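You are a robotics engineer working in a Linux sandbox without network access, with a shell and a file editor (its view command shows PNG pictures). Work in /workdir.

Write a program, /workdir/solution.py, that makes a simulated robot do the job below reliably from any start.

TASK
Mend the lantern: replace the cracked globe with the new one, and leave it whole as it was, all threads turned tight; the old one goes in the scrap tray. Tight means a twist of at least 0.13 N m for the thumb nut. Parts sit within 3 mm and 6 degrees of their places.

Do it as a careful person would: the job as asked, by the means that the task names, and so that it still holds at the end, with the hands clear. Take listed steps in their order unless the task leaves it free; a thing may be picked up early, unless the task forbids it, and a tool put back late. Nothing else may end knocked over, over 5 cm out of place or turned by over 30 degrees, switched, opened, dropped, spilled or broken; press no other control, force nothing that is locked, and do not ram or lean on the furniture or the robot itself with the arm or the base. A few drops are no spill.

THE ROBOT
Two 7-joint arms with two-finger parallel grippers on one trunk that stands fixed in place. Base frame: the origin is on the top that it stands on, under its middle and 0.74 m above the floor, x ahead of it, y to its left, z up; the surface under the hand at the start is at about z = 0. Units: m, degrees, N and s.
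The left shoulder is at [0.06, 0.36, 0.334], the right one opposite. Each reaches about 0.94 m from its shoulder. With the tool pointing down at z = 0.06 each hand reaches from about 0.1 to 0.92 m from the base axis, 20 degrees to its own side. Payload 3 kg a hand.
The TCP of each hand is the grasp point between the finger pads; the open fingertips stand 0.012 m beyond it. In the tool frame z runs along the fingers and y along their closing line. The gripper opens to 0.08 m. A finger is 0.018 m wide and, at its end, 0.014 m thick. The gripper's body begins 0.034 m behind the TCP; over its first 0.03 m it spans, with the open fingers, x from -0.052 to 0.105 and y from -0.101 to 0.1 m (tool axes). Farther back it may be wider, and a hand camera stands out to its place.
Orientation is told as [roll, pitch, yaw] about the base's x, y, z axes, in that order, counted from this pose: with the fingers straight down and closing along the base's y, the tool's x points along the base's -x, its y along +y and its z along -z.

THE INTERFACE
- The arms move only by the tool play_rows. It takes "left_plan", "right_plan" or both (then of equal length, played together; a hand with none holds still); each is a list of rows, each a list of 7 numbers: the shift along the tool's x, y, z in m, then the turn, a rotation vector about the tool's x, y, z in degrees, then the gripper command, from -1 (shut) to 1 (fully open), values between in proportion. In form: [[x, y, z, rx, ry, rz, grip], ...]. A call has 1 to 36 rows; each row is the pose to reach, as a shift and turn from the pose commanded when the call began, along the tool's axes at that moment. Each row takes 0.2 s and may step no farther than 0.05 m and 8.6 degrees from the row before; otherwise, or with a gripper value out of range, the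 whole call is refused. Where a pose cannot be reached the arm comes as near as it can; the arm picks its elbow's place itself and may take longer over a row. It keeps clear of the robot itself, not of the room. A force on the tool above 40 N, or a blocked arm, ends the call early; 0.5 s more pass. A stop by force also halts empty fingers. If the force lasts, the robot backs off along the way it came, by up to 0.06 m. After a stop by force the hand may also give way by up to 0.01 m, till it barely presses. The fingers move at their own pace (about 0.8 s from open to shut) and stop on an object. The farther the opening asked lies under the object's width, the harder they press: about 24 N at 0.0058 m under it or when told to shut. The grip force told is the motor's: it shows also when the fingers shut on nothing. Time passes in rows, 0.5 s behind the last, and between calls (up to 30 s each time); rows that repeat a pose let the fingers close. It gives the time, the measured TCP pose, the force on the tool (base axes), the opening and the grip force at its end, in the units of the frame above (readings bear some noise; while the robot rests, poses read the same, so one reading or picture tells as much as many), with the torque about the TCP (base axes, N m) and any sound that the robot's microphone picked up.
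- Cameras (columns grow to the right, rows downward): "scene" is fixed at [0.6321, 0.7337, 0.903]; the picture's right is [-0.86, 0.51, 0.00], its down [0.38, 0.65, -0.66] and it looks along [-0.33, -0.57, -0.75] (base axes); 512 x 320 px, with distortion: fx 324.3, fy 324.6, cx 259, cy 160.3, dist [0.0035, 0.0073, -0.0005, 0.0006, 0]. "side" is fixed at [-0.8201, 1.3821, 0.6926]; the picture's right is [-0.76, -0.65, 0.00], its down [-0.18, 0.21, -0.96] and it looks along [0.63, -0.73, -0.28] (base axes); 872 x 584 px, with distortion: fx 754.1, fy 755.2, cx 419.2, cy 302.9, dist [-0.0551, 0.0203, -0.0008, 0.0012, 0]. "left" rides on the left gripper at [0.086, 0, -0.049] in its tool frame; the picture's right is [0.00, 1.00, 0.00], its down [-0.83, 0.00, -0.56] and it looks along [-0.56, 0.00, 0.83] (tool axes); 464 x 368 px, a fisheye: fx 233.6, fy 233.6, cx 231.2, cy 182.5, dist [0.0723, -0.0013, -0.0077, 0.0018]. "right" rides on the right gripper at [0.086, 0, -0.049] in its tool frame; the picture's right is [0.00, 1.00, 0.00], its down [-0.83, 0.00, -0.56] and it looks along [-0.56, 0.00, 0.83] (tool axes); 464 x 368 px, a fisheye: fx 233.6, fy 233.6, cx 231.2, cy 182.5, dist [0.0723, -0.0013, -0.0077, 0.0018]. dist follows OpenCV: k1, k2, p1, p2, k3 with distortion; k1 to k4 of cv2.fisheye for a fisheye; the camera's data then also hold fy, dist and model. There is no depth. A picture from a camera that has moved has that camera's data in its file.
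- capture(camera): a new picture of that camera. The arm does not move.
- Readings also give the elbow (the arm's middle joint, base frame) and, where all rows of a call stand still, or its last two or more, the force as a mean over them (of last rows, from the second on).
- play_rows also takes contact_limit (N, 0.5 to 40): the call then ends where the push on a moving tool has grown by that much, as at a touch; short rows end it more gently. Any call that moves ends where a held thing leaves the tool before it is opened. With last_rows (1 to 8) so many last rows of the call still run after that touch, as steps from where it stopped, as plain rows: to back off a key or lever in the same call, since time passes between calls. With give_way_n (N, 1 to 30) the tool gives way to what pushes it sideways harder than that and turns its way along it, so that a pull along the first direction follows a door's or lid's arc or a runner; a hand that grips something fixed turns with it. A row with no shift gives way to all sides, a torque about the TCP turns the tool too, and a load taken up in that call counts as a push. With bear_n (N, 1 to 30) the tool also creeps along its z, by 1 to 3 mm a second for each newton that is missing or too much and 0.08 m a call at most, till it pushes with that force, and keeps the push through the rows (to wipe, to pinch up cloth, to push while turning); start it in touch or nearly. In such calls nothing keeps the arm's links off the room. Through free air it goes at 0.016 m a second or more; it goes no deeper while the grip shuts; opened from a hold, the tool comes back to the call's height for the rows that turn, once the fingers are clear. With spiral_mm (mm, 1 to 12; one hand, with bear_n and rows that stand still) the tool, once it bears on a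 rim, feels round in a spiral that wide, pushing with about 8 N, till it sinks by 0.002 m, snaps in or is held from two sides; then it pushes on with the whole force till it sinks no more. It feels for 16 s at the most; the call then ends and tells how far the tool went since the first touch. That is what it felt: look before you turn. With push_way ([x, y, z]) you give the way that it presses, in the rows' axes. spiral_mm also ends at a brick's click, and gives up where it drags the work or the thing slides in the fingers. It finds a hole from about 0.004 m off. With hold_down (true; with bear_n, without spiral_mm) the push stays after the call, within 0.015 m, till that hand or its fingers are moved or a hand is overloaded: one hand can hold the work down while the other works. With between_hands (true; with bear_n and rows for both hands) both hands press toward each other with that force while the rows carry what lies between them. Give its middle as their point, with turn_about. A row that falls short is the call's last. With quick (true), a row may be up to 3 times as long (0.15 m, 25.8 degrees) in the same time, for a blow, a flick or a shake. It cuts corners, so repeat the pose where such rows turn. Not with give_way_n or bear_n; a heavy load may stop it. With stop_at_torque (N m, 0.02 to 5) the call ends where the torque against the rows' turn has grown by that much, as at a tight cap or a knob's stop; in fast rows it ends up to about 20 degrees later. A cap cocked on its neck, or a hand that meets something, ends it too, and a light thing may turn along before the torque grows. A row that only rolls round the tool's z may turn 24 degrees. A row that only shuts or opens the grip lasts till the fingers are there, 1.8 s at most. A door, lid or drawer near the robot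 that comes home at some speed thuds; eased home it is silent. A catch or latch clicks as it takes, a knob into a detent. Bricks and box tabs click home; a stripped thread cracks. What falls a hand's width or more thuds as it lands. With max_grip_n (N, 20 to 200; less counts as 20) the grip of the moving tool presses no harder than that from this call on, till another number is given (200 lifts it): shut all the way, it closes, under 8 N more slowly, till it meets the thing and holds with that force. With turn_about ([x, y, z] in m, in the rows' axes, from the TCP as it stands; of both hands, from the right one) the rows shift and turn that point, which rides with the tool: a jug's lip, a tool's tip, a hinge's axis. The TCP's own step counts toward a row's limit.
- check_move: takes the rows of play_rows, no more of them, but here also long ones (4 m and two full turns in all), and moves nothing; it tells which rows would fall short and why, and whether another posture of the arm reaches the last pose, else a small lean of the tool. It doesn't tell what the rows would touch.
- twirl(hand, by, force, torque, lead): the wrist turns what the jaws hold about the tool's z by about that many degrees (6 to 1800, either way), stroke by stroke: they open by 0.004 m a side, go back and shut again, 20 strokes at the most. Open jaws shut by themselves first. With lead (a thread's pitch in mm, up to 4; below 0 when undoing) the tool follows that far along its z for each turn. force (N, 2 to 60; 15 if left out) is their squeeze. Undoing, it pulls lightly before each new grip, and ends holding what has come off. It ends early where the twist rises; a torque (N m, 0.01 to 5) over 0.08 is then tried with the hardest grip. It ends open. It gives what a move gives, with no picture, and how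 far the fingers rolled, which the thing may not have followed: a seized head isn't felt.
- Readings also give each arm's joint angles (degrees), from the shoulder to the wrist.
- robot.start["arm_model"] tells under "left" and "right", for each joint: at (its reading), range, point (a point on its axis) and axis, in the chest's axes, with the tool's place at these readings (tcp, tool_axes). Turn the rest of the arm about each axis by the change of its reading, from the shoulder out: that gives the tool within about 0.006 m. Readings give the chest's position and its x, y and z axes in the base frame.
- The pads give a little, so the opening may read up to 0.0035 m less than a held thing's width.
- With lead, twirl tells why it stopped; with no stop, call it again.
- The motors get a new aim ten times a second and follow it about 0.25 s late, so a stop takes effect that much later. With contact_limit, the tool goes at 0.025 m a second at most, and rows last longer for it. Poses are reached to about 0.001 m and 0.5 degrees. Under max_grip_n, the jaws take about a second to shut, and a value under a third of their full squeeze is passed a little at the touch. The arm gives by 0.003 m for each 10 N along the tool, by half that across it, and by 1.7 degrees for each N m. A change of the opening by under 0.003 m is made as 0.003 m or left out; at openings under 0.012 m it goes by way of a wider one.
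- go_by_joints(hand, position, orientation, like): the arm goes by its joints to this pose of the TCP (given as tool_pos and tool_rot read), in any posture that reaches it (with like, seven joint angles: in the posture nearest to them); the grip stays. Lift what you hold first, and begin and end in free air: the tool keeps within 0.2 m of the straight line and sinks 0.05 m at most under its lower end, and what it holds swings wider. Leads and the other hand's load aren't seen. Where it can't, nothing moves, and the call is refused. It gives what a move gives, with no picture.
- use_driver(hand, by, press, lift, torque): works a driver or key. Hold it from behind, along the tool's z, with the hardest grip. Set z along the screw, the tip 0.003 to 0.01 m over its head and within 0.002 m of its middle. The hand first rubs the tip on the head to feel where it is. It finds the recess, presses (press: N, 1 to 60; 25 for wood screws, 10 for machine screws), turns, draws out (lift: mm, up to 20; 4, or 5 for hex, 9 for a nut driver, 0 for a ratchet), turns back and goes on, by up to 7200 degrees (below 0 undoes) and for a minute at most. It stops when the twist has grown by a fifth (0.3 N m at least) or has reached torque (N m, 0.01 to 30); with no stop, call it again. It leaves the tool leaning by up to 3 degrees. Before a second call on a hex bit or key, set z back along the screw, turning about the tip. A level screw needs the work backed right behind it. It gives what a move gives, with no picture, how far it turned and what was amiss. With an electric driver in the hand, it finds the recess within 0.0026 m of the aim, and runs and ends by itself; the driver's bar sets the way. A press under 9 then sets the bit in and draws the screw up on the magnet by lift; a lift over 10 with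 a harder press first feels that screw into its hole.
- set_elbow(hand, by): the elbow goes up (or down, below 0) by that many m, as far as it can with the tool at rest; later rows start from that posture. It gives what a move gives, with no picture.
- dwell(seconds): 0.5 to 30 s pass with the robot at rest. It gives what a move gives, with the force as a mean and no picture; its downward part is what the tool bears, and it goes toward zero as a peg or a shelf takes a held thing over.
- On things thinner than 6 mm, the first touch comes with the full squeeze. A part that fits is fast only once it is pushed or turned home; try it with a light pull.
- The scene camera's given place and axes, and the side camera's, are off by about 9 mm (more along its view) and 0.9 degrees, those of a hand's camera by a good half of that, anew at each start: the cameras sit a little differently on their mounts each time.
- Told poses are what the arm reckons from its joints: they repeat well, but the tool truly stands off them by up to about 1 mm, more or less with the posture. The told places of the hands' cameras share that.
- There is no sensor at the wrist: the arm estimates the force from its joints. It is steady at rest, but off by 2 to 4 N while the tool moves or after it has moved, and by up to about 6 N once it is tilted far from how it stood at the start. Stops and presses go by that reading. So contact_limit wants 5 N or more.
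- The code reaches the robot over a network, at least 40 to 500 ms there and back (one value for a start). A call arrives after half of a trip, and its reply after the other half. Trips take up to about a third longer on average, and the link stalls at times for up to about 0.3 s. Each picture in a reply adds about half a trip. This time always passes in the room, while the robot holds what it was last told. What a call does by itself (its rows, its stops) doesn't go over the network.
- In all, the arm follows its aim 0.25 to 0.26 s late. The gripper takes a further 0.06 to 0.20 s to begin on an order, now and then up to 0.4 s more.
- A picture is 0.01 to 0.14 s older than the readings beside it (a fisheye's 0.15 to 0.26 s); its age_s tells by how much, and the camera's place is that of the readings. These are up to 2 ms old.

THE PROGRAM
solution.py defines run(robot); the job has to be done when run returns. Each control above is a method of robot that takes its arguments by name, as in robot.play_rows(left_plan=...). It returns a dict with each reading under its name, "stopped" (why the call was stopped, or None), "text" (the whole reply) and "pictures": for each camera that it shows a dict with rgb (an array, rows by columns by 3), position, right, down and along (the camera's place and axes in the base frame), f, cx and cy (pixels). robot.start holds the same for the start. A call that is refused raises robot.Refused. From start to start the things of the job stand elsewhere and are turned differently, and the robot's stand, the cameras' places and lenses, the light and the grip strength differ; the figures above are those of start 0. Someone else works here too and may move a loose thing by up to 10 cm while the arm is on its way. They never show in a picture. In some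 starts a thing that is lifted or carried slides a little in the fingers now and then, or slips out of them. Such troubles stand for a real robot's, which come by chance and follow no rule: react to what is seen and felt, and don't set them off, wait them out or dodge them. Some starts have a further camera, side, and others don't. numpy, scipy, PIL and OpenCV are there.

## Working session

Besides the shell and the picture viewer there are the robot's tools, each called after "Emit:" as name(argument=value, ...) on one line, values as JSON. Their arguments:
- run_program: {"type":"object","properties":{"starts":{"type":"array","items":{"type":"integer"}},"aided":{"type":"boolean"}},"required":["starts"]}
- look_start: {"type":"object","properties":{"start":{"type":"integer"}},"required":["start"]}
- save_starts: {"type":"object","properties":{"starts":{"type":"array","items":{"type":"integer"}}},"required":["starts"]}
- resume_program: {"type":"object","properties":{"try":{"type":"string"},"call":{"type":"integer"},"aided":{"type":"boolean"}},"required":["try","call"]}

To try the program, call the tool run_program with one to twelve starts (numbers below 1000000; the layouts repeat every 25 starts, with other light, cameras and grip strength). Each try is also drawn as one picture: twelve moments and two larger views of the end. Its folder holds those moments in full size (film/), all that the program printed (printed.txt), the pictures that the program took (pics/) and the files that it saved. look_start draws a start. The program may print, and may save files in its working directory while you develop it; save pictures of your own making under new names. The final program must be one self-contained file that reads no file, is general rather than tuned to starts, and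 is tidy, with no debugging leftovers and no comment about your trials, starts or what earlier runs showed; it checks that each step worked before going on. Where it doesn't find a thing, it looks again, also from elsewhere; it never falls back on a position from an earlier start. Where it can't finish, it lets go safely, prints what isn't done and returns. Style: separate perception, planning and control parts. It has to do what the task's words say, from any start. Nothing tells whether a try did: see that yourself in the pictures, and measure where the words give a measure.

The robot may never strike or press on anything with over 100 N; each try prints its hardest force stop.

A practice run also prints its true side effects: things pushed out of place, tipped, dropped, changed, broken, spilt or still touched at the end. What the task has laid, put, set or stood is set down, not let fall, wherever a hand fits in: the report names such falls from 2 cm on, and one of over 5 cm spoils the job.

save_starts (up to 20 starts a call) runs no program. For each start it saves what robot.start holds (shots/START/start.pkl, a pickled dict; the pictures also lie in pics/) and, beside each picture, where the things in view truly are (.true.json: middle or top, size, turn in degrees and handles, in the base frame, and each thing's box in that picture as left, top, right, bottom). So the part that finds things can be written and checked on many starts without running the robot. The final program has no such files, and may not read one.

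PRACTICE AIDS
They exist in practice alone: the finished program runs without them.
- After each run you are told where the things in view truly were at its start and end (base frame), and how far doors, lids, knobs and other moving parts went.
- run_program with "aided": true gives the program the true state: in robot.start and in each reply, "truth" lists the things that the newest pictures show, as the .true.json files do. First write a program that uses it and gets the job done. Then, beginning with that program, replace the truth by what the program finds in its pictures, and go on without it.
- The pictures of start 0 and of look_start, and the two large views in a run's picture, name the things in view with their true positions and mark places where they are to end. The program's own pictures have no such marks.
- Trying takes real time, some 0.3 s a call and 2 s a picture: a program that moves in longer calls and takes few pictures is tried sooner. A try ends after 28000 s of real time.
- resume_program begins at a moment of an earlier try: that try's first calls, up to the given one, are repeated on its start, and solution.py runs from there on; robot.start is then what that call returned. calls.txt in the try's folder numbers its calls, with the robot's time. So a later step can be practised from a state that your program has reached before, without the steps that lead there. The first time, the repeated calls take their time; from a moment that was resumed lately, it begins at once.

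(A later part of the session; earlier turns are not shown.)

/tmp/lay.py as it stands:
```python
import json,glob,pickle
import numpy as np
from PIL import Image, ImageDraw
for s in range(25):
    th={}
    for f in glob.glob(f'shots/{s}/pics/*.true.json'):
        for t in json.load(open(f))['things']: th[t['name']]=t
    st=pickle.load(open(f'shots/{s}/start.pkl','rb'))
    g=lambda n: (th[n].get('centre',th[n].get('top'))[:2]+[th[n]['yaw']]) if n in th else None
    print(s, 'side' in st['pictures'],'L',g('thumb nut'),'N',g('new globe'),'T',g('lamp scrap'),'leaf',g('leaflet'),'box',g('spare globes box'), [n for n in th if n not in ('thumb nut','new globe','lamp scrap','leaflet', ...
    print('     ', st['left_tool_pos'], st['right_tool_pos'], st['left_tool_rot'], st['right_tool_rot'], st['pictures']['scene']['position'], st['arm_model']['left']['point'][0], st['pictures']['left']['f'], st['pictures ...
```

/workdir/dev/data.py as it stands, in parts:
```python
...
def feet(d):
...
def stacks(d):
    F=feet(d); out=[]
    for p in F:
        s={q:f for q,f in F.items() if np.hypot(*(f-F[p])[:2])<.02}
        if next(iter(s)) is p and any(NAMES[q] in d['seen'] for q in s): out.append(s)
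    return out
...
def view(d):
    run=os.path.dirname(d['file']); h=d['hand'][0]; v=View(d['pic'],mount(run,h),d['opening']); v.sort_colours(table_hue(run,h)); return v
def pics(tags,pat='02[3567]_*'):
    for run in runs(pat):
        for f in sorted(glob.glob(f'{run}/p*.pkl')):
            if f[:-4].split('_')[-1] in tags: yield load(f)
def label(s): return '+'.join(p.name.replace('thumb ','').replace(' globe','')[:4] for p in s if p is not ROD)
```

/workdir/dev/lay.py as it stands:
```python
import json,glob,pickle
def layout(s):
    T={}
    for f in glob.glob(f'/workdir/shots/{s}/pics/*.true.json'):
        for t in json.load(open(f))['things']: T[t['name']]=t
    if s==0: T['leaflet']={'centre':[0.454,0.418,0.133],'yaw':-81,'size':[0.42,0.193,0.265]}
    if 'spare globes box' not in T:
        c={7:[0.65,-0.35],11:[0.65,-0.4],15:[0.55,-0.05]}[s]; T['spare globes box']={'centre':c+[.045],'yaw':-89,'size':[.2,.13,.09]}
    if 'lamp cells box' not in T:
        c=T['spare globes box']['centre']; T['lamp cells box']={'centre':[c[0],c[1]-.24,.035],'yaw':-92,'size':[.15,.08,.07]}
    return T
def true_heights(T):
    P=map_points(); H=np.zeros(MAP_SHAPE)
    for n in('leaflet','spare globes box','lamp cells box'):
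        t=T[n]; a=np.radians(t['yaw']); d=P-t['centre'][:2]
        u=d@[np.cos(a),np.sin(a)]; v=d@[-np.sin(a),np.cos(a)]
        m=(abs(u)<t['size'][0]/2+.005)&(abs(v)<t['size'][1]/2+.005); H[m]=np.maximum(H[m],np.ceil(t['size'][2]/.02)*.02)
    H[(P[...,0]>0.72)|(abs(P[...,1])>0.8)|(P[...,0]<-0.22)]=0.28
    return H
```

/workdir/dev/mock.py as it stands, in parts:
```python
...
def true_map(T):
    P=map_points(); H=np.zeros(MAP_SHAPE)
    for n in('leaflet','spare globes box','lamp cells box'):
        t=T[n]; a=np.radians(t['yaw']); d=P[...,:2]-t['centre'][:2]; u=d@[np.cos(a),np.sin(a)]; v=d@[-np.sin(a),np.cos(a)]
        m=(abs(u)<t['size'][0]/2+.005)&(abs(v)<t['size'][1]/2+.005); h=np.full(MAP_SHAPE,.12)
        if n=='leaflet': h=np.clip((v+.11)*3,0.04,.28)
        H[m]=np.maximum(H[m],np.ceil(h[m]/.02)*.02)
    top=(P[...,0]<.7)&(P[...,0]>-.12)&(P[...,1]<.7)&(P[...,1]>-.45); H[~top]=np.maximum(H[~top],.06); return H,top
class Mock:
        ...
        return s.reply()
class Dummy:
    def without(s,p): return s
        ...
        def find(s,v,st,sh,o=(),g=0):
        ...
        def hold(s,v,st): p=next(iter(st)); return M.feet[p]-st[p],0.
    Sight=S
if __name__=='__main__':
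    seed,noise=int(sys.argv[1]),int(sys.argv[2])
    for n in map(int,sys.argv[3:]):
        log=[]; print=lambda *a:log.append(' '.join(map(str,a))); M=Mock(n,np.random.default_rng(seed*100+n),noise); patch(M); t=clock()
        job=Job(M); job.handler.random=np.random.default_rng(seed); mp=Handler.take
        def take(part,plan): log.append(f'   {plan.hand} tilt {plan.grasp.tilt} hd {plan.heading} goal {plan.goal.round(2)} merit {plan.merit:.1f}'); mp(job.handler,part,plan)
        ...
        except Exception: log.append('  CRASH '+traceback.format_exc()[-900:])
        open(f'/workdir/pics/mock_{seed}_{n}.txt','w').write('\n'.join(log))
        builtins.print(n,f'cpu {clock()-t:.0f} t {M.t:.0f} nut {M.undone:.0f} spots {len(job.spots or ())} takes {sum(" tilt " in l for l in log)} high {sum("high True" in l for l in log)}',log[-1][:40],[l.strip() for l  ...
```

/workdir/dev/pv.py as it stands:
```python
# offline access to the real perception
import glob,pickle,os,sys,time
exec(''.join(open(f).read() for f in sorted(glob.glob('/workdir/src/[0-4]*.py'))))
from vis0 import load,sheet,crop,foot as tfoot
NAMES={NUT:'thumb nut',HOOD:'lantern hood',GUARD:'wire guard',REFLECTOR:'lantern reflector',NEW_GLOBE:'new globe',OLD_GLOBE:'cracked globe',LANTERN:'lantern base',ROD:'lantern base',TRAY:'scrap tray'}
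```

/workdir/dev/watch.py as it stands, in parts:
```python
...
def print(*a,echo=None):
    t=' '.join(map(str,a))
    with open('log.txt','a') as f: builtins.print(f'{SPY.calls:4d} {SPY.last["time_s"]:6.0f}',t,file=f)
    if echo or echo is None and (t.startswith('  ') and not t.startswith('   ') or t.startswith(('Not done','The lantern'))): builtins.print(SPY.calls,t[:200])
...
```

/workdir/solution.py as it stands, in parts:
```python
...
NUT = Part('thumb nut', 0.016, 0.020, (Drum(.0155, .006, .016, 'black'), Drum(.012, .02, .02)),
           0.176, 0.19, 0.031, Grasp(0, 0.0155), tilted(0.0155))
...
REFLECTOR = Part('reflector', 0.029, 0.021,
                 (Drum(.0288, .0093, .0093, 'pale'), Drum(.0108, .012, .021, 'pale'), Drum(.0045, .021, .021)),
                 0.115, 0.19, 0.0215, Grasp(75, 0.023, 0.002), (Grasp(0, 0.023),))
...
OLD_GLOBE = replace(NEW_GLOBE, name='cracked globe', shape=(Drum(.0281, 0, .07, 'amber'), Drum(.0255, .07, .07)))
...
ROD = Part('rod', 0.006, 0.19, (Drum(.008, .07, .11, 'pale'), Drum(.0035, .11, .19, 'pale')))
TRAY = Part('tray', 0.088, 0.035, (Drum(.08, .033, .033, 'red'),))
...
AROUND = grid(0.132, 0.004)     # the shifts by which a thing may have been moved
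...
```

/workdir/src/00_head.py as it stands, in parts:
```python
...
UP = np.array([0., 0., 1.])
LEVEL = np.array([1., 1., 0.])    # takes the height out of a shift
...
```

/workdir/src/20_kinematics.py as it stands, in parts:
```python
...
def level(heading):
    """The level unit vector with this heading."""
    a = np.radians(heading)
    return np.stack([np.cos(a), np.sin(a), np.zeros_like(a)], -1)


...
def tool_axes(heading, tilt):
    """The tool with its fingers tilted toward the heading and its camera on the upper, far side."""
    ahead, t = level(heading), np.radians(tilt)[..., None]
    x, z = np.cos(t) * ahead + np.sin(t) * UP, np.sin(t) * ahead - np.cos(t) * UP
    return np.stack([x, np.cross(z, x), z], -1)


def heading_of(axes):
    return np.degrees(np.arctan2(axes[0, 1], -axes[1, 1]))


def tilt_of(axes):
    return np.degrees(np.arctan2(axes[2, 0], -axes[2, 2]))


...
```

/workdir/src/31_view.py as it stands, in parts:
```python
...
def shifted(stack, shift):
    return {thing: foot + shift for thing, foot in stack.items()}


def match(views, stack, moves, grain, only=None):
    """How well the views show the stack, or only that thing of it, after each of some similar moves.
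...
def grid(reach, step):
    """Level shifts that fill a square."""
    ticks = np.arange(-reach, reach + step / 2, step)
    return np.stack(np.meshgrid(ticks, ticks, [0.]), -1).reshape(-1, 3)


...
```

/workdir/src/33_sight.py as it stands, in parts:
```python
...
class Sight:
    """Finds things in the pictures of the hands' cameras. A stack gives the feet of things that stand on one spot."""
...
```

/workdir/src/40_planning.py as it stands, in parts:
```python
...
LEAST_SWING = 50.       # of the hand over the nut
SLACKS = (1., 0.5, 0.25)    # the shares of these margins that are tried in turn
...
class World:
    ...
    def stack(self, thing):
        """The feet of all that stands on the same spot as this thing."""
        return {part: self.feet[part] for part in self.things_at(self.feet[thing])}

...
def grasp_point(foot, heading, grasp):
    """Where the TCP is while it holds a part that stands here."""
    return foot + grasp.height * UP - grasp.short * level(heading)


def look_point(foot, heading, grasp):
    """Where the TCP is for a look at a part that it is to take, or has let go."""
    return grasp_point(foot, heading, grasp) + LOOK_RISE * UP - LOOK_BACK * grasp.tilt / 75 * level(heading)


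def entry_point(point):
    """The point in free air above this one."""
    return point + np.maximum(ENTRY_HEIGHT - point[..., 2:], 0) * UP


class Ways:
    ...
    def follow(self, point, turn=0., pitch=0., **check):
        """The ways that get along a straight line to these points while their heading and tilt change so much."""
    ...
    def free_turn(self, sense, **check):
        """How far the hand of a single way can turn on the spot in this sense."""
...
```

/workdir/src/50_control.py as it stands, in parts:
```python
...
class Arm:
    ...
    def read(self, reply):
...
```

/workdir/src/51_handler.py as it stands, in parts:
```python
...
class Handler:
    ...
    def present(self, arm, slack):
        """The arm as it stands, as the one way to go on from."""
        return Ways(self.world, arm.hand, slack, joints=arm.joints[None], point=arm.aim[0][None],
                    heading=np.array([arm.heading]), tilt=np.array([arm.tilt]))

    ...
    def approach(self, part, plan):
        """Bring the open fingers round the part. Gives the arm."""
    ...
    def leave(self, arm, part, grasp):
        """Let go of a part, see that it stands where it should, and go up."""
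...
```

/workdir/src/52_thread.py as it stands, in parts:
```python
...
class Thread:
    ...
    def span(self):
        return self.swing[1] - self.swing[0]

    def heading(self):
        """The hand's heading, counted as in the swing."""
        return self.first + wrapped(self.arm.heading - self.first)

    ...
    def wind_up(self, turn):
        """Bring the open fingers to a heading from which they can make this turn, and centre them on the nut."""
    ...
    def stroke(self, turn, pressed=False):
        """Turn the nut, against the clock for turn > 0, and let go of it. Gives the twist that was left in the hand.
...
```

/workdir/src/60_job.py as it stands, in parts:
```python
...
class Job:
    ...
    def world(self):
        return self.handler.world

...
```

```bash
cd /workdir; cat > dev/sub.py <<'E'
def sub(f,a,b,n=1):
    f=f if '/' in f else __import__('glob').glob(f'/workdir/src/{f}*.py')[0]
    s=open(f).read(); assert s.count(a)==n or n==0 and a in s,(f,s.count(a),a); open(f,'w').write(s.replace(a,b))
E
cd dev; python3 - <<'E'
from sub import sub
sub('40','''        ways = ways.take(held=ways['joints'], first=ways['heading'])
        ways = ways.follow(look_point(foot, ways['heading'], grasp), skip=there)
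        ways = ways.follow(entry_point(ways['point']), skip=there)
        hindrance = np.zeros(len(ways))
        for thing, plan in self.failed:
            hindrance += 2 * (thing is part and plan.hand == hand) * (np.abs(ways['joints'] - plan.entry).max(1) < 40)
        return ways.take(entry=ways['joints'], joints=ways['held'], hindrance=hindrance,
                         point=grasp_point(foot, ways['heading'], grasp))
''','''        ways = ways.follow(look_point(foot, ways['heading'], grasp), skip=there)
        ways = ways.follow(entry_point(ways['point']), skip=there)
        ways = ways.take(entry=ways['joints'], first=ways['heading'])
        for place in (look_point, grasp_point):
            ways = ways.follow(place(foot, ways['heading'], grasp), skip=there)
        hindrance = np.zeros(len(ways))
        for thing, plan in self.failed:
            hindrance += 4 * (thing is part and plan.hand == hand) * (np.abs(ways['entry'] - plan.entry).max(1) < 40)
        return ways.take(held=ways['joints'], hindrance=hindrance)
''')
sub('52','''        self.arm = self.swing = self.first = None
''','''        self.arm = self.swing = self.first = self.slack = None
''')
sub('52','''        for slack in SLACKS:
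            ways, there = handler.present(arm, slack), handler.world.stack(NUT)
            self.swing = [arm.heading + ways.free_turn(sense, skip=there) for sense in (-1, 1)]
            if self.span() >= LEAST_SWING * slack:
''','''        for self.slack in SLACKS:
            ways, there = handler.present(arm, self.slack), handler.world.stack(NUT)
            self.swing = [arm.heading + ways.free_turn(sense, skip=there) for sense in (-1, 1)]
            if self.span() >= LEAST_SWING * self.slack:
''')
sub('52','''        """Bring the open fingers to a heading from which they can make this turn, and centre them on the nut."""
        arm = self.arm
''','''        """Bring the open fingers to a heading from which they can make this turn, and centre them on the nut.

        The arm's posture creeps from stroke to stroke. Once that has used up half of its room, the hand comes anew.
        """
        ways = self.handler.present(self.arm, self.slack / 2)
        if not len(ways.follow(ways['point'], skip=self.handler.world.stack(NUT))):
            self.leave()
            self.approach()
        arm = self.arm
''')
sub('52','''        arm = self.arm
        self.wind_up(turn)
''','''        self.wind_up(turn)
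        arm = self.arm
''')
E
grep -n "span()" ../src/52*; (OMP_NUM_THREADS=1 timeout 570 python3 mock.py 1 0 4 21 9 16 > /tmp/a.txt &  OMP_NUM_THREADS=1 timeout 570 python3 mock.py 1 0 15 6 11 13 > /tmp/b.txt; wait); cat /tmp/a.txt /tmp/b.txt | cut -c1-150; tail -5 ../pics/mock_1_21.txt
```

```text
28:            if self.span() >= LEAST_SWING * self.slack:
91:            self.stroke(min(self.span(), OFF_THREAD - self.undone + 10))
101:            self.stroke(-min(self.span(), self.undone - 90))
4 cpu 95 t 661 nut -34 spots 5 takes 10 high 1 The lantern is mended. ['the way of the left hand is not free']
15 cpu 217 t 786 nut -34 spots 0 takes 10 high 3 The lantern is mended. []
6 cpu 109 t 645 nut -34 spots 5 takes 10 high 0 The lantern is mended. []
11 cpu 87 t 608 nut -34 spots 5 takes 10 high 1 The lantern is mended. []tail: cannot open '../pics/mock_1_21.txt' for reading: No such file or directory
```

```bash
cd /workdir/dev; ps aux | grep python | head; grep -h "merit why\|merit by" ../pics/mock_1_4.txt; sed -i 's/log=\[\]; print=lambda \*a:log.append(" ".join(map(str,a)))/X/' mock.py; python3 - <<'E'
s=open('mock.py').read()
s=s.replace("log=[]; print=lambda *a:log.append(' '.join(map(str,a)));","log=Log(f'/workdir/pics/mock_{seed}_{n}.txt'); print=lambda *a:log.append(' '.join(map(str,a)));")
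s=s.replace("        open(f'/workdir/pics/mock_{seed}_{n}.txt','w').write('\\n'.join(log))\n","")
s=s.replace("class Dummy:","""class Log(list):
    def __init__(s,f): s.f=open(f,'w'); s.t=clock()
    def append(s,l): list.append(s,l); s.f.write(f'{clock()-s.t:4.0f} {l}\\n'); s.f.flush()
class Dummy:""")
open('mock.py','w').write(s)
E
OMP_NUM_THREADS=1 timeout 200 python3 mock.py 1 0 21 ; cat ../pics/mock_1_21.txt | cut -c1-160
```

```text
agent     8006  0.0  0.0   4320  2636 ?        S    19:46   0:00 grep python
   merit why [[-22.  85. 102. 150. -77.  91. -37.]] miss [0.] free [0.0626] jr [14.] room [-0.02] field -0.020@14 nothings [-0.02]
   merit why [[-22.  85. 104. 149. -75.  93. -37.]] miss [0.] free [0.0634] jr [14.] room [-0.0151] field -0.015@14 nothings [-0.0151]
   merit why [[-22.  84. 106. 148. -73.  94. -37.]] miss [0.] free [0.0645] jr [15.] room [-0.01] field -0.010@14 nothings [-0.01]
   merit why [[-21.  84. 109. 148. -71.  95. -37.]] miss [0.] free [0.0656] jr [15.] room [-0.0047] field -0.005@14 nothings [-0.0047]
   merit why [[-21.  84. 111. 147. -69.  96. -37.]] miss [0.] free [0.0669] jr [15.] room [0.0008] field 0.001@14 nothings [0.0008]
   merit by ['undo', 'leave', 'leave', 'glide', 'check_way'] [-26.  72. 110. 148. -64.  84. -41.]
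   0 find the things and mend the lantern
  20 undo the thumb nut
  21 take off the thumb nut
  24    left tilt 0 hd 45.0 goal [ 0.33 -0.15  0.  ] merit 4.0
  24    merit high False turn 0.0 effort 1.9
  24 take off the hood
  27    left tilt 0 hd 75.0 goal [0.36 0.12 0.  ] merit 2.1
  27    merit high False turn 90.0 effort 4.0
  27 take off the guard
  32    left tilt 75 hd 232.5 goal [ 0.45 -0.33  0.  ] merit -0.8
  32    merit high False turn 45.0 effort 3.5
  32 take off the cracked globe
  37    left tilt 75 hd 195.0 goal [0.15 0.   0.  ] merit 1.5
  37    merit high False turn -30.0 effort 1.8
  38 put on the new globe
  39    left tilt 75 hd 240.0 goal [ 0.11 -0.19  0.05] merit -0.3
  40    merit high False turn -15.0 effort 2.1
  40 put on the reflector
  43    left tilt 75 hd 165.0 goal [ 0.11 -0.19  0.12] merit 0.7
  43    merit high False turn 15.0 effort 1.7
  43 put the cracked globe in the tray
  69   there is no way to move the cracked globe
  69 put the cracked globe in the tray
  96   there is no way to move the cracked globe
  96 put the cracked globe in the tray
 123   there is no way to move the cracked globe
 123 put the cracked globe in the tray
 150   there is no way to move the cracked globe
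 150 put the cracked globe in the tray
 175   there is no way to move the cracked globe
 175 put the cracked globe in the tray
```

```bash
cd /workdir/dev; python3 - <<'E'
from sub import sub
sub('52','''        ways = self.handler.present(self.arm, self.slack / 2)
        if not len(ways.follow(ways['point'], skip=self.handler.world.stack(NUT))):
''','''        ways, there = self.handler.present(self.arm, self.slack / 2), self.handler.world.stack(NUT)
        if not all(len(ways.follow(ways['point'], end - self.heading(), skip=there)) for end in self.swing):
''')
sub('./mock.py',"(P[...,1]>-.45)","(P[...,1]>min(-.45,T.get('scrap tray',T.get('lamp scrap')).get('centre',T.get('lamp scrap',{}).get('top'))[1]-.17))")
E
cat watch.py | grep -n "tag=" ; (OMP_NUM_THREADS=1 timeout 570 python3 mock.py 1 0 4 21 9 16 17 > /tmp/a.txt &  OMP_NUM_THREADS=1 timeout 570 python3 mock.py 1 0 13 14 20 23 24 > /tmp/b.txt; wait); cat /tmp/a.txt /tmp/b.txt | cut -c1-150
```

```text
24:                tag=next((t for t,k in(('survey','look_round'),('seek','seek'),('held','right_load'),('preview','preview'),('lift','lift'),('stroke','wind_up'),('left','leave'),('look','approach')) if k in fs),'x')
4 cpu 102 t 778 nut -34 spots 5 takes 10 high 1 The lantern is mended. []
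21 cpu 75 t 721 nut -34 spots 5 takes 10 high 2 The lantern is mended. []
9 cpu 104 t 682 nut -34 spots 5 takes 10 high 6 The lantern is mended. []
16 cpu 77 t 605 nut -34 spots 5 takes 10 high 3 The lantern is mended. []
17 cpu 99 t 617 nut -34 spots 5 takes 10 high 1 The lantern is mended. []
13 cpu 199 t 672 nut -34 spots 0 takes 11 high 0 The lantern is mended. []
14 cpu 81 t 652 nut -34 spots 5 takes 10 high 0 The lantern is mended. []
20 cpu 66 t 619 nut -34 spots 5 takes 10 high 0 The lantern is mended. []
23 cpu 86 t 624 nut -34 spots 5 takes 10 high 0 The lantern is mended. []
24 cpu 121 t 702 nut -34 spots 5 takes 11 high 2 The lantern is mended. []
```

```bash
cd /workdir/dev; cat t_find2.py; cat vis0.py | sed -n 1,60p | cut -c1-220; ls ../runs/028_start10 | head -80 | tr '\n' ' '
```

```text
from data import *
R=pickle.load(open('find.pkl','rb'))
for tag in('entry','look','left'):
    E=np.array([r[3] for r in R if r[1]==tag]); print(tag,len(E),E.mean(0).round(1),E.std(0).round(1))
ims=[]
for r in sorted(R,key=lambda r:-np.linalg.norm(r[3]))[:12]:
    d=load(r[2]); v=view(d); aim=v.tcp+.04*v.tool_axes[:,2]
    s=min(stacks(d),key=lambda s:np.hypot(*(next(iter(s.values()))-aim)[:2]))
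    hd=np.arctan2(v.tool_axes[0,1],-v.tool_axes[1,1]); b=Rotation.from_euler('z',hd).apply([*r[3]/1e3,0])
    o=Outline({p:f+b for p,f in s.items()},v.eye,.018); U=v.pixels(o.points[o.colours==''])
    ims.append(crop(d['pic']['rgb'],U,U.mean(0),60,3.5,label=r[2][14:-4]+str(r[3].round(1))))
sheet(ims,4)
import collections
G=collections.defaultdict(list)
for r in R:
    d=load(r[2]); R0=d['R']; hd=np.arctan2(R0[0,1],-R0[1,1]); G[r[2][14:-4].split('/')[0]+d['hand'][0]].append(Rotation.from_euler('z',hd).apply([*r[3],0])[:2])
for k,e in G.items(): print(k,len(e),np.mean(e,0).round(1),np.std(e,0).round(1))
# offline helpers: data set, views, edge score, CEM
import pickle,glob,cv2,numpy as np,os,sys
from scipy.spatial.transform import Rotation
UP=np.array([0,0,1.])
H={'thumb nut':.02,'lantern hood':.036,'wire guard':.097,'lantern reflector':.021,'new globe':.07,'cracked globe':.07}
def load(f):
    d=pickle.load(open(f,'rb')); d['pic']['rgb']=cv2.imread(f[:-4]+'.png')[:,:,::-1].copy(); d['file']=f; d['tag']=f[:-4].split('_')[-1]
    h=d['hand']; r=d['read']; d['opening']=r[h+'_opening']; d['tcp']=np.array(r[h+'_tool_pos'])
    d['R']=Rotation.from_euler('xyz',r[h+'_tool_rot'],degrees=True).as_matrix()@np.diag([-1,1,-1.]); return d
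def foot(d,n):
    t=d['truth'].get(n)
    if t is None or n not in d['seen'] or t.get('tilt',0)>0: return None
    c=np.array(t['centre'],float)
    if n=='lantern base':
        a=np.radians(t['yaw']); return np.array([c[0]-.003*np.cos(a),c[1]-.003*np.sin(a),0])
    f=c-H[n]/2*UP
    for z in(0,.052,.14,.176,.115,.063,.004):
        if abs(f[2]-z)<.0012: f[2]=z
    return f
class V:
    def __init__(s,pic,blur=1.):
        s.p=pic; s.T=np.column_stack([pic['right'],pic['down'],pic['along']]); s.o=np.array(pic['position']); s.set(blur)
    def set(s,blur):
        im=cv2.GaussianBlur(np.sqrt(s.p['rgb'].astype(np.float32)+8),(0,0),blur)
        s.gx=cv2.Sobel(im,-1,1,0,ksize=1)*blur/2; s.gy=cv2.Sobel(im,-1,0,1,ksize=1)*blur/2
    def cam(s,P): return (P-s.o)@s.T
    def lens(s,Q):
        x,y,z=np.moveaxis(Q,-1,0); r=np.hypot(x,y)+1e-9; a=np.arctan2(r,z); k=a*np.polyval([*s.p['dist'][::-1],1],a*a)/r
        return np.stack([s.p['f']*k*x+s.p['cx'],s.p['fy']*k*y+s.p['cy']],-1)
    def proj(s,P,m):
        m=np.asarray(m); Q=s.cam(P)
        if m.ndim==1: return s.lens((Q-m[:3])@Rotation.from_rotvec(m[3:]).as_matrix())
        return s.lens((Q[None]-m[:,None,:3])@Rotation.from_rotvec(m[:,3:]).as_matrix())
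    def eye(s,m): return s.o+s.T@m[:3]
    def normals(s,P,D,m):
        t=s.proj(P+1e-4*D,m)-s.proj(P,m); t/=np.linalg.norm(t,axis=-1,keepdims=True)+1e-12; return t[...,::-1]*[1,-1]
    def grad(s,U,N):
        U=np.atleast_2d(U.astype(np.float32)); sh=U.shape; U=U.reshape(-1,sh[-2],2)
        g=cv2.remap(s.gx,U,None,cv2.INTER_LINEAR).reshape(sh[:-1]+(3,))*N[...,:1]+cv2.remap(s.gy,U,None,cv2.INTER_LINEAR).reshape(sh[:-1]+(3,))*N[...,1:]
        return g
    def edge(s,U,N):
        g=np.linalg.norm(s.grad(U,N),axis=-1); return g/(g+1.0)
def ring(c,r,z,n=36):
    a=np.arange(n)*2*np.pi/n+r*999; d=np.stack([np.cos(a),np.sin(a),0*a],1); return c+r*d+z*UP,np.cross(UP,d)
def cem(score,x,sig,rounds=14,n=200,rng=np.random.default_rng(0)):
    C=np.diag(np.array(sig,float)**2); x=np.array(x,float)
    for i in range(rounds):
        X=rng.multivariate_normal(x,C,n,method='cholesky'); X[0]=x; s=score(X); E=X[np.argsort(-s)[:n//8]]
        C=.3*C+.7*(E-x).T@(E-x)/len(E); x=E.mean(0)
    return x,score(x[None])[0]
def sheet(ims,cols,f='/workdir/pics/m.png'):
    Hh=max(i.shape[0] for i in ims);W=max(i.shape[1] for i in ims)
    out=np.zeros((Hh*-(-len(ims)//cols),W*cols,3),np.uint8)
    for i,im in enumerate(ims): out[i//cols*Hh:i//cols*Hh+im.shape[0],i%cols*W:i%cols*W+im.shape[1]]=im
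    cv2.imwrite(f,out)
def crop(rgb,U,c,half,k,gamma=.7,label=''):
    x0,y0=c[0]-half,c[1]-half; im=(255*(rgb[:,:,::-1]/255.)**gamma).astype(np.uint8)
    im=cv2.warpAffine(im,np.array([[k,0,-k*x0],[0,k,-k*y0]],float),(int(2*half*k),)*2,flags=cv2.INTER_CUBIC)
    for u in (np.reshape(U,(-1,2))-[x0,y0])*k: cv2.circle(im,tuple(np.round(u*16).astype(int).tolist()),14,(0,255,255),-1,cv2.LINE_AA,4)
    cv2.putText(im,label,(2,12),0,.4,(255,255,0),1); return im
calls.txt film film.png log.txt p001_r_survey.pkl p001_r_survey.png p002_r_survey.pkl p002_r_survey.png p003_r_survey.pkl p003_r_survey.png p004_r_survey.pkl p004_r_survey.png p005_l_survey.pkl p005_l_survey.png p006_l_survey.pkl p006_l_survey.png p007_l_survey.pkl p007_l_survey.png p008_l_survey.pkl p008_l_survey.png p009_r_look.pkl p009_r_look.png p010_r_stroke.pkl p010_r_stroke.png p011_r_stroke.pkl p011_r_stroke.png p012_r_stroke.pkl p012_r_stroke.png p013_r_stroke.pkl p013_r_stroke.png p014_r_stroke.pkl p014_r_stroke.png p015_r_stroke.pkl p015_r_stroke.png p016_r_stroke.pkl p016_r_stroke.png p017_r_stroke.pkl p017_r_stroke.png p018_r_stroke.pkl p018_r_stroke.png p019_r_stroke.pkl p019_r_stroke.png p020_r_stroke.pkl p020_r_stroke.png p021_r_stroke.pkl p021_r_stroke.png p022_r_stroke.pkl p022_r_stroke.png p023_r_stroke.pkl p023_r_stroke.png p024_r_stroke.pkl p024_r_stroke.png p025_r_stroke.pkl p025_r_stroke.png p026_r_stroke.pkl p026_r_stroke.png p027_r_left.pkl p027_r_left.png p028_r_look.pkl p028_r_look.png p029_r_lift.pkl p029_r_lift.png p030_r_held.pkl p030_r_held.png p031_r_left.pkl p031_r_left.png p032_r_look.pkl p032_r_look.png p033_r_held.pkl p033_r_held.png p034_r_left.pkl p034_r_left.png p035_l_look.pkl p035_l_look.png p036_l_seek.pkl p036_l_seek.png p037_r_survey.pkl p037_r_survey.png p038_r_survey.pkl p038_r_survey.png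 
```

```bash
cd /workdir/dev; cat > t_reg.py <<'E'
from data import *
import collections
pat=sys.argv[1]; R=collections.defaultdict(list); rng=np.random.default_rng(0); S=Sight.__new__(Sight)
for d in pics(('look','left','preview'),pat):
    v=view(d); aim=v.tcp+.04*v.tool_axes[:,2]; ss=[s for s in stacks(d) if all(f is not None for f in s.values())]
    if not ss: continue
    s=min(ss,key=lambda s:np.hypot(*(next(iter(s.values()))-aim)[:2]))
    if np.hypot(*(next(iter(s.values()))-aim)[:2])>.1 or TRAY in s and len(s)==1: continue
    off=rng.uniform(-.03,.03,3)*LEVEL; t=time.time()
    oth=[(p,f) for p,f in feet(d).items() if p not in s and f is not None]
    r=Sight.find([v],shifted(s,off),AROUND if 'AROUND' in dir() else grid(.132,.004),oth); t=time.time()-t
    top=max(s,key=lambda q:s[q][2]+q.height*(q is not ROD))
    if r is None: print('NONE',d['file'][14:],label(s)); continue
    e=(r+off)*1e3; q=match([v],shifted(s,off),r[None],'fine')[0]; qt=match([v],shifted(s,(off+r)),np.zeros((1,3)),'fine',top)[0]
    R[label(s)].append((np.hypot(*e[:2]),q,qt,t))
    if np.hypot(*e[:2])>2.5 or qt<.42: print(d['file'][14:],label(s),e.round(1),q.round(2),qt.round(2))
for k,r in R.items(): r=np.array(r); print(f'{k:34s}',len(r),'err',np.percentile(r[:,0],[50,90,100]).round(1),'q',np.percentile(r[:,1],[0,10,50]).round(2),'top',np.percentile(r[:,2],[0,10,50]).round(2),'t',r[:,3].mean().round(1))
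E
cat > t_held.py <<'E'
from data import *
PARTS={p.name:p for p in NAMES}
def cases(tags=('held',),pat='02[35678]_*'):
    for d in pics(tags,pat):
        nm=d['meta'].get('part') if 'meta' in d else None
        if nm is None: continue
        p=PARTS[nm]; v=view(d); A=v.tool_axes; hd=heading_of(A); tilt=tilt_of(A)
        g=min((p.fit,)+p.loose,key=lambda g:abs(g.tilt-tilt)); foot=v.tcp-grasp_point(0,hd,g); s={p:foot}
        t=d['truth'][NAMES[p]]; tr=d['truth'].get(NAMES[REFLECTOR])
        if p is OLD_GLOBE and g.tilt>60 and np.linalg.norm(np.subtract(tr['centre'],t['centre']))<.06: s[REFLECTOR]=foot+.063*UP
        e=np.array(t['centre'])-p.height/2*UP-foot
        yield d,v,p,s,hd,np.array([e@level(hd),e@level(hd+90),e[2]]),t['tilt']
if __name__=='__main__':
    R={}
    for d,v,p,s,hd,e,tl in cases(pat=sys.argv[1]):
        sh,lean=Sight.hold(v,s)
        c=s[p]+p.height/2*UP; rv=np.radians(lean)*v.tool_axes[:,1]; c2=v.tcp+sh+Rotation.from_rotvec(rv).apply(c-v.tcp)-c
        q=match([v],shifted(s,-v.tcp),np.r_[v.tcp+sh,rv][None],'fine')[0]
        q0=match([v],s,grid(.002,.001),'fine').max()
        est=np.array([c2@level(hd),c2@level(hd+90),c2[2]])
        R.setdefault(label(s)+str(round(tilt_of(v.tool_axes)/25)*25),[]).append((*((est-e)*1e3),lean,q,tl,np.linalg.norm(e)*1e3))
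        if tl or np.linalg.norm(e)>.0025 or abs(lean)>3 or np.linalg.norm(sh)>.003: print(d['file'][14:-4],label(s),'true',(e*1e3).round(1),tl,'est',(est*1e3).round(1),round(lean,1),'q',round(q,2),'nominal',round(q0,2))
    for k,r in R.items():
        r=np.array(r); r=r[r[:,5]==0]
        if len(r): print(f'{k:14s}',len(r),'mean',r[:,:4].mean(0).round(1),'sd',r[:,:4].std(0).round(1),'max',abs(r[:,:4]).max(0).round(1),'q',np.percentile(r[:,4],[0,10,50]).round(2))
E
export OMP_NUM_THREADS=1; (timeout 570 python3 t_reg.py '028_*' > /tmp/a.txt 2>&1 & timeout 570 python3 t_held.py '02[78]_*' > /tmp/b.txt 2>&1; wait); cat /tmp/a.txt /tmp/b.txt | cut -c1-170
```

```text
028_start0/p038_r_look.pkl refl+crac+lant [2.3 1.2 1.2] 0.6 0.73
028_start0/p041_r_left.pkl refl+crac [0.4 2.5 0.5] 0.79 0.86
028_start0/p042_r_look.pkl new [ 3.   1.  -0.7] 0.52 0.52
028_start0/p043_r_look.pkl new [ 2.3  1.  -0.9] 0.57 0.57
028_start0/p047_r_look.pkl refl+crac [0.3 3.  1.3] 0.62 0.79
028_start0/p048_r_look.pkl refl+crac [0.4 2.6 0.4] 0.77 0.88
028_start0/p051_r_left.pkl refl+new+lant [1.9 2.2 0.8] 0.71 0.83
028_start0/p064_r_preview.pkl hood [1.6 2.  1.6] 0.77 0.77
028_start0/p067_r_look.pkl nut [0.9 2.5 0.6] 0.78 0.78
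028_start10/p053_r_look.pkl refl+crac+lant [-0.2 -2.9  0.5] 0.62 0.66
028_start10/p057_r_look.pkl new [ 1.2 -3.  -0.1] 0.67 0.67
028_start10/p060_r_preview.pkl new [-0.  -1.2  0.2] 0.41 0.41
028_start10/p065_r_look.pkl refl+crac [-0.8 -3.4  1.5] 0.69 0.81
028_start10/p067_r_preview.pkl nut [-59.3   6.3   0.7] 0.35 0.35
Traceback (most recent call last):
  File "/workdir/dev/t_reg.py", line 11, in <module>
    r=Sight.find([v],shifted(s,off),AROUND if 'AROUND' in dir() else grid(.132,.004),oth); t=time.time()-t
  File "<string>", line 597, in find
  File "<string>", line 473, in best_guesses
  File "<string>", line 451, in match
  File "<string>", line 396, in rate
  File "<string>", line 274, in sample
ValueError: cannot reshape array of size 0 into shape (0,2)
027_start1/p018_r_held guar true [ 2.2 -1.4  1.2] 0 est [0.  0.  0.1] -0.0 q 0.65 nominal 0.65
027_start10/p026_r_held new true [-1.5 -0.7  0.7] 4 est [-0.4 -0.7 -1.9] -6.8 q 0.25 nominal 0.23
027_start10/p045_r_held hood true [-1.4  0.7 -7.3] 0 est [ 0.3 -0.1 -6.9] 0.2 q 0.85 nominal 0.23
027_start13/p012_r_held nut true [-0.  -1.6  0.4] 0 est [1.8 0.1 2.5] 0.0 q 0.55 nominal 0.4
027_start14/p018_l_held guar true [-2.1  0.1  1.3] 1 est [-0.4  0.4 -1. ] -1.6 q 0.59 nominal 0.51
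027_start15/p012_r_held nut true [ 2.2 -0.2  0. ] 0 est [3.7 0.2 0.8] -0.0 q 0.55 nominal 0.48
027_start15/p022_r_held crac+refl true [ 5.5  1.3 -8.8] 0 est [ 4.3 -0.3 -7.2] -0.6 q 0.62 nominal 0.23
027_start5/p022_l_held crac+refl true [-0.6 -0.7 -3.8] 7 est [-2.1  0.  -4. ] -5.8 q 0.7 nominal 0.34
027_start6/p012_r_held nut true [ 0.9  0.2 -4.5] 0 est [ 0.3  0.1 -3.8] 0.0 q 0.6 nominal 0.19
027_start6/p022_l_held crac+refl true [ 1.  -0.2 -0.7] 1 est [ 1.4  0.3 -1.7] 3.0 q 0.73 nominal 0.56
027_start6/p026_r_held new true [ 0.7 -0.   0.4] 0 est [-1.  -0.   1.9] -3.2 q 0.57 nominal 0.35
027_start6/p035_l_held refl true [-0.  -0.7  0.4] 2 est [-0.6  0.3  0.2] -3.4 q 0.84 nominal 0.69
028_start0/p030_r_held nut true [ 2.6 -0.8  0.1] 0 est [ 2.  -0.   0.6] 0.0 q 0.49 nominal 0.45
028_start0/p033_r_held hood true [-3.4 -0.3 -0.8] 0 est [-0.4 -0.1  0.5] -0.1 q 0.69 nominal 0.58
028_start0/p036_l_held guar true [-1.1  0.7  2.2] 0 est [-0.2 -0.  -1.4] -0.2 q 0.5 nominal 0.45
028_start0/p040_r_held crac+refl true [ 3.9 -1.8 -1. ] 0 est [ 2.7 -0.8 -0.2] 0.2 q 0.58 nominal 0.44
028_start0/p045_r_held new true [2.6 1.2 0.9] 0 est [1.2 0.1 0.1] 0.1 q 0.93 nominal 0.89
028_start0/p050_r_held refl true [ 3.5  0.3 -0.4] 0 est [ 1.8 -0.1  0.4] -0.3 q 0.95 nominal 0.79
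028_start0/p065_r_held hood true [-3.7 -0.2 -0.7] 0 est [-1.   0.1  0.5] -0.1 q 0.77 nominal 0.72
028_start10/p055_r_held crac+refl true [ 1.1 -1.9  1. ] 1 est [-0.6 -0.8  2.4] 0.1 q 0.8 nominal 0.51
028_start10/p062_r_held new true [ 6.1 -0.8  2.4] 19 est [ 5.6 -0.1  2.1] 18.6 q 0.39 nominal 0.23
028_start10/p063_r_held new true [-0.  -0.8 -0.5] 0 est [ 1.5 -0.9 -3.3] -3.4 q 0.27 nominal 0.35
028_start10/p068_r_held refl true [ 0.8 -0.9  1. ] 0 est [ 0.7 -0.   2.9] -0.7 q 0.82 nominal 0.63
028_start10/p073_l_held crac true [-4.7  0.4 -0.8] 0 est [-3.4  0.5 -0.1] -1.4 q 0.77 nominal 0.4
028_start10/p089_l_held crac true [1.  1.7 0.9] 180 est [-0.3  0.3  0.1] 0.5 q 0.87 nominal 0.76
028_start10/p094_l_held crac true [0.4 1.3 0.7] 180 est [-0.2  0.1  0. ] 0.3 q 0.9 nominal 0.84
028_start10/p099_l_held crac true [0.2 0.6 0.2] 180 est [-0.7  0.5 -0.9] 2.9 q 0.66 nominal 0.58
028_start10/p100_l_held crac true [ 3.7  1.6 -0.1] 171 est [ 3.4  0.8 -0.1] 9.8 q 0.76 nominal 0.05
028_start10/p101_l_held crac true [3.8 1.3 0.3] 171 est [ 3.5 -0.2  2.2] 3.6 q 0.65 nominal 0.08
028_start10/p102_l_held crac true [1.2 1.3 1. ] 176 est [2.2 0.2 0.9] 3.8 q 0.75 nominal 0.17
028_start10/p107_l_held crac true [-0.1  1.4 -0.5] 180 est [-0.   0.2 -0.7] 0.9 q 0.81 nominal 0.64
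028_start10/p108_l_held crac true [3.5 1.2 0.4] 172 est [ 3.7 -0.  -0.2] 8.5 q 0.81 nominal 0.06
028_start11/p050_r_held new true [2.9 0.  0.5] 0 est [1.6 0.  0.1] -0.0 q 0.85 nominal 0.64
028_start11/p070_r_held new true [ 0.3  0.6 -8.7] 3 est [  3.3  -0.1 -11.3] 3.4 q 0.42 nominal 0.41
028_start11/p082_r_held new true [ 0.8 -0.2 -0. ] 4 est [-0.5 -0.  -0.3] -3.6 q 0.8 nominal 0.44
028_start11/p091_r_held new true [2.6 0.4 0.2] 0 est [1.3 0.  0.1] 0.3 q 0.89 nominal 0.8
028_start11/p111_r_held new true [ 1.4 -0.6 -0.4] 3 est [ 0.1 -0.  -0.2] -2.3 q 0.88 nominal 0.55
028_start11/p121_r_held new true [ 2.8 -0.3 -0.1] 0 est [ 1.2 -0.1 -0. ] 0.2 q 0.9 nominal 0.88
028_start11/p145_r_held new true [ 2.  -0.3 -0.8] 3 est [-0.3  0.1  0.4] -2.5 q 0.68 nominal 0.44
028_start11/p146_r_held new true [ 0.1 -0.3 -0.7] 8 est [-1.4 -0.2 -4.9] -7.8 q 0.61 nominal 0.23
028_start11/p147_r_held new true [1.1 0.5 0.3] 4 est [-0.3  0.2  0.4] -2.6 q 0.68 nominal 0.42
028_start14/p042_l_held crac+refl true [ 3.8  0.3 -2.7] 2 est [ 2.2 -0.4 -2.1] 3.6 q 0.82 nominal 0.51
028_start14/p043_l_held crac+refl true [ 1.7  0.3 -3.3] 1 est [ 1.  -0.3 -2.5] 0.2 q 0.83 nominal 0.48
028_start14/p054_r_held new true [-0.7  1.3 -0.1] 2 est [-0.5 -0.1 -0.7] 2.4 q 0.68 nominal 0.59
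028_start14/p090_r_held new true [-0.5  0.7 -0.3] 2 est [-0.8 -0.1 -1. ] 2.1 q 0.69 nominal 0.57
028_start14/p112_r_held new true [-1.3  0.6  0.2] 6 est [-1.4 -0.   0.3] -5.6 q 0.91 nominal 0.31
028_start14/p113_r_held new true [1.3 1.4 1.3] 1 est [ 0.8 -0.   0.7] 1.5 q 0.86 nominal 0.59
028_start14/p125_r_held new true [-0.9  0.7 -0.2] 2 est [ 0.  -0.2 -0.6] -0.1 q 0.6 nominal 0.54
028_start14/p145_r_held new true [-0.3  1.4 -8. ] 0 est [ 0.2 -0.1 -8.7] 0.2 q 0.66 nominal 0.21
028_start2/p030_l_held nut true [-6.   0.7  1.8] 0 est [-1.9 -0.   1.2] 0.0 q 0.53 nominal 0.33
028_start2/p033_r_held hood true [ 4.6  0.4 -0.6] 0 est [ 3.1 -0.1 -0.2] -0.4 q 0.66 nominal 0.33
028_start2/p036_r_held guar true [ 3.1  2.  -2.8] 0 est [ 0.8 -0.4 -4.5] -1.7 q 0.55 nominal 0.33
028_start2/p040_r_held crac+refl true [ 0.3 -1.   0.5] 1 est [ 0.5 -0.7  1.4] -0.6 q 0.73 nominal 0.53
028_start2/p051_r_held new true [ 3.6 -0.9  0.4] 0 est [1.5 0.1 0.3] -0.1 q 0.35 nominal 0.28
028_start2/p061_r_held new true [ 4.2 -0.9  0. ] 0 est [ 1.5 -0.  -0. ] -0.6 q 0.37 nominal 0.31
028_start2/p072_r_held new true [ 3.4 -1.1  0.2] 0 est [ 1.7 -0.1 -0.3] -0.6 q 0.4 nominal 0.32
028_start2/p083_r_held new true [ 2.5 -0.2  0.3] 2 est [ 1.  -0.  -0.7] -2.1 q 0.38 nominal 0.21
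028_start2/p094_r_held new true [ 3.3 -0.8  0.6] 0 est [ 1.4 -0.   0. ] -0.6 q 0.35 nominal 0.31
028_start2/p102_r_held new true [ 3.1 -0.5  0.7] 0 est [ 1.2 -0.1 -0.2] -0.2 q 0.39 nominal 0.35
028_start2/p112_r_held new true [ 3.7 -0.8 -2.9] 1 est [ 1.4 -0.1 -3.4] -1.7 q 0.38 nominal 0.19
028_start2/p123_r_held new true [ 3.3 -0.2  0.7] 0 est [ 1.4 -0.1 -0.3] -0.6 q 0.4 nominal 0.34
028_start2/p134_r_held new true [ 2.8 -0.6 -4.6] 5 est [ 0.8 -0.  -5.1] -5.0 q 0.4 nominal 0.15
028_start2/p135_r_held new true [ 4.6 -0.6 -4.5] 0 est [ 2.7  0.  -4.6] -0.2 q 0.39 nominal 0.19
028_start2/p136_r_held new true [ 3.6 -0.8 -8.3] 2 est [ 2.  -0.1 -9.1] -2.7 q 0.47 nominal 0.1
028_start2/p147_r_held new true [ 2.  -0.4 -4.7] 5 est [ 0.7 -0.1 -5.5] -5.2 q 0.41 nominal 0.14
028_start2/p148_r_held new true [ 4.4 -0.1 -4.6] 0 est [ 2.7 -0.  -5.1] -0.2 q 0.4 nominal 0.19
028_start2/p149_r_held new true [ 3.6 -0.5 -8.7] 2 est [ 2.2  0.  -8.9] -2.1 q 0.45 nominal 0.14
028_start2/p160_r_held new true [ 2.6 -0.7  0.7] 0 est [ 0.7  0.  -0.1] -0.3 q 0.37 nominal 0.27
028_start2/p171_r_held new true [ 1.6 -1.2 -8. ] 7 est [-0.1 -0.1 -8.5] -7.6 q 0.4 nominal 0.09
028_start2/p172_r_held new true [ 5.6 -0.5 -7.4] 0 est [ 3.3  0.  -7.9] -0.0 q 0.35 nominal 0.16
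028_start5/p038_r_held nut true [ 3.   1.3 -0.1] 0 est [ 2.6  0.3 -0.3] 0.0 q 0.56 nominal 0.42
028_start5/p039_r_held nut true [ 2.8  1.4 -3.9] 0 est [ 3.   0.  -3.9] 0.0 q 0.55 nominal 0.07
028_start5/p042_r_held hood true [ 3.1  0.8 -1.2] 0 est [1.8 0.  0. ] -0.1 q 0.79 nominal 0.72
028_start5/p045_l_held guar true [ 2.3 -0.8  1.6] 0 est [-0.   0.   1.8] -1.4 q 0.52 nominal 0.48
028_start5/p060_l_held new true [ 1.3 -0.7  0.7] 4 est [-0.1 -0.  -0.3] -4.0 q 0.85 nominal 0.46
028_start5/p061_l_held new true [ 2.4 -1.3  1.2] 0 est [ 1.3  0.  -0.1] 0.3 q 0.88 nominal 0.75
028_start5/p083_l_held new true [ 2.3 -1.6  1.4] 0 est [1.  0.  0.1] 0.0 q 0.95 nominal 0.86
028_start5/p094_l_held new true [ 0.8 -1.2  0.9] 3 est [-0.   0.1 -0.2] -2.9 q 0.9 nominal 0.52
028_start5/p116_l_held new true [ 1.7 -1.2  1.5] 0 est [ 0.5 -0.1  0.5] 0.1 q 0.94 nominal 0.77
028_start5/p125_l_held new true [ 3.8 -1.2 -1.3] 3 est [ 2.1  0.  -2.5] 2.9 q 1.01 nominal 0.44
028_start5/p135_l_held crac true [ 2.3 -0.8  1.4] 0 est [1.6 0.  0.4] -0.2 q 0.91 nominal 0.85
028_start5/p140_l_held guar true [ 3.3 -1.7 -0.1] 0 est [ 1.3  0.  -0.6] -0.5 q 0.54 nominal 0.51
028_start7/p059_l_held guar true [ 2.5 -0.4  1.5] 0 est [ 1.2 -0.2  0.1] 0.1 q 0.65 nominal 0.6
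028_start7/p063_r_held crac+refl true [ 0.3 -1.2 -0.6] 3 est [-0.5 -0.7 -1. ] -2.4 q 0.54 nominal 0.35
028_start7/p081_r_held refl true [ 2.1 -1.5  0.8] 0 est [1.3 0.  0.2] 0.8 q 0.9 nominal 0.75
nut0           24 mean [ 0.8 -0.6  0.6  0. ] sd [1.2 1.  0.7 0. ] max [4.1 2.1 2.  0. ] q [0.43 0.5  0.55]
hood0          23 mean [ 0.6 -0.3  0.8 -0.1] sd [1.2 0.8 0.5 0.2] max [3.  2.  1.7 0.5] q [0.62 0.7  0.77]
guar75         24 mean [-0.8  0.3 -1.1 -0.5] sd [1.  1.  1.1 0.4] max [2.4 2.4 3.6 1.7] q [0.42 0.51 0.59]
crac+refl75    11 mean [-0.9 -0.4  0.8  0.4] sd [1.1 0.8 0.6 0.6] max [3.  1.5 1.7 1.3] q [0.53 0.56 0.58]
new75          41 mean [-1.   0.  -0.5 -0.1] sd [0.9 1.  0.6 0.6] max [2.7 1.9 2.9 3.4] q [0.27 0.37 0.69]
refl75         10 mean [-0.8  0.5  0.6  0. ] sd [0.9 0.7 0.8 0.7] max [2.4 1.5 1.9 1.1] q [0.69 0.7  0.82]
crac-25        3 mean [ 0.7  0.3 -0.3 -0.1] sd [0.5 0.9 0.7 1. ] max [1.3 1.5 0.9 1.4] q [0.76 0.76 0.77]
crac50         3 mean [-2.   0.2 -0.9 -2.1] sd [0.  0.6 0.7 0.3] max [2.  0.6 1.8 2.3] q [0.52 0.57 0.79]
new0           1 mean [ 0.3 -2.1  1.  -0.4] sd [0. 0. 0. 0.] max [0.3 2.1 1.  0.4] q [0.82 0.82 0.82]
crac0          5 mean [-0.7  0.5 -0.2 -0.1] sd [0.9 0.9 0.5 0.1] max [1.3 1.8 0.9 0.2] q [0.83 0.85 0.89]
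new-25         1 mean [-1.7  0.   1.5 -3.2] sd [0. 0. 0. 0.] max [1.7 0.  1.5 3.2] q [0.57 0.57 0.57]
```

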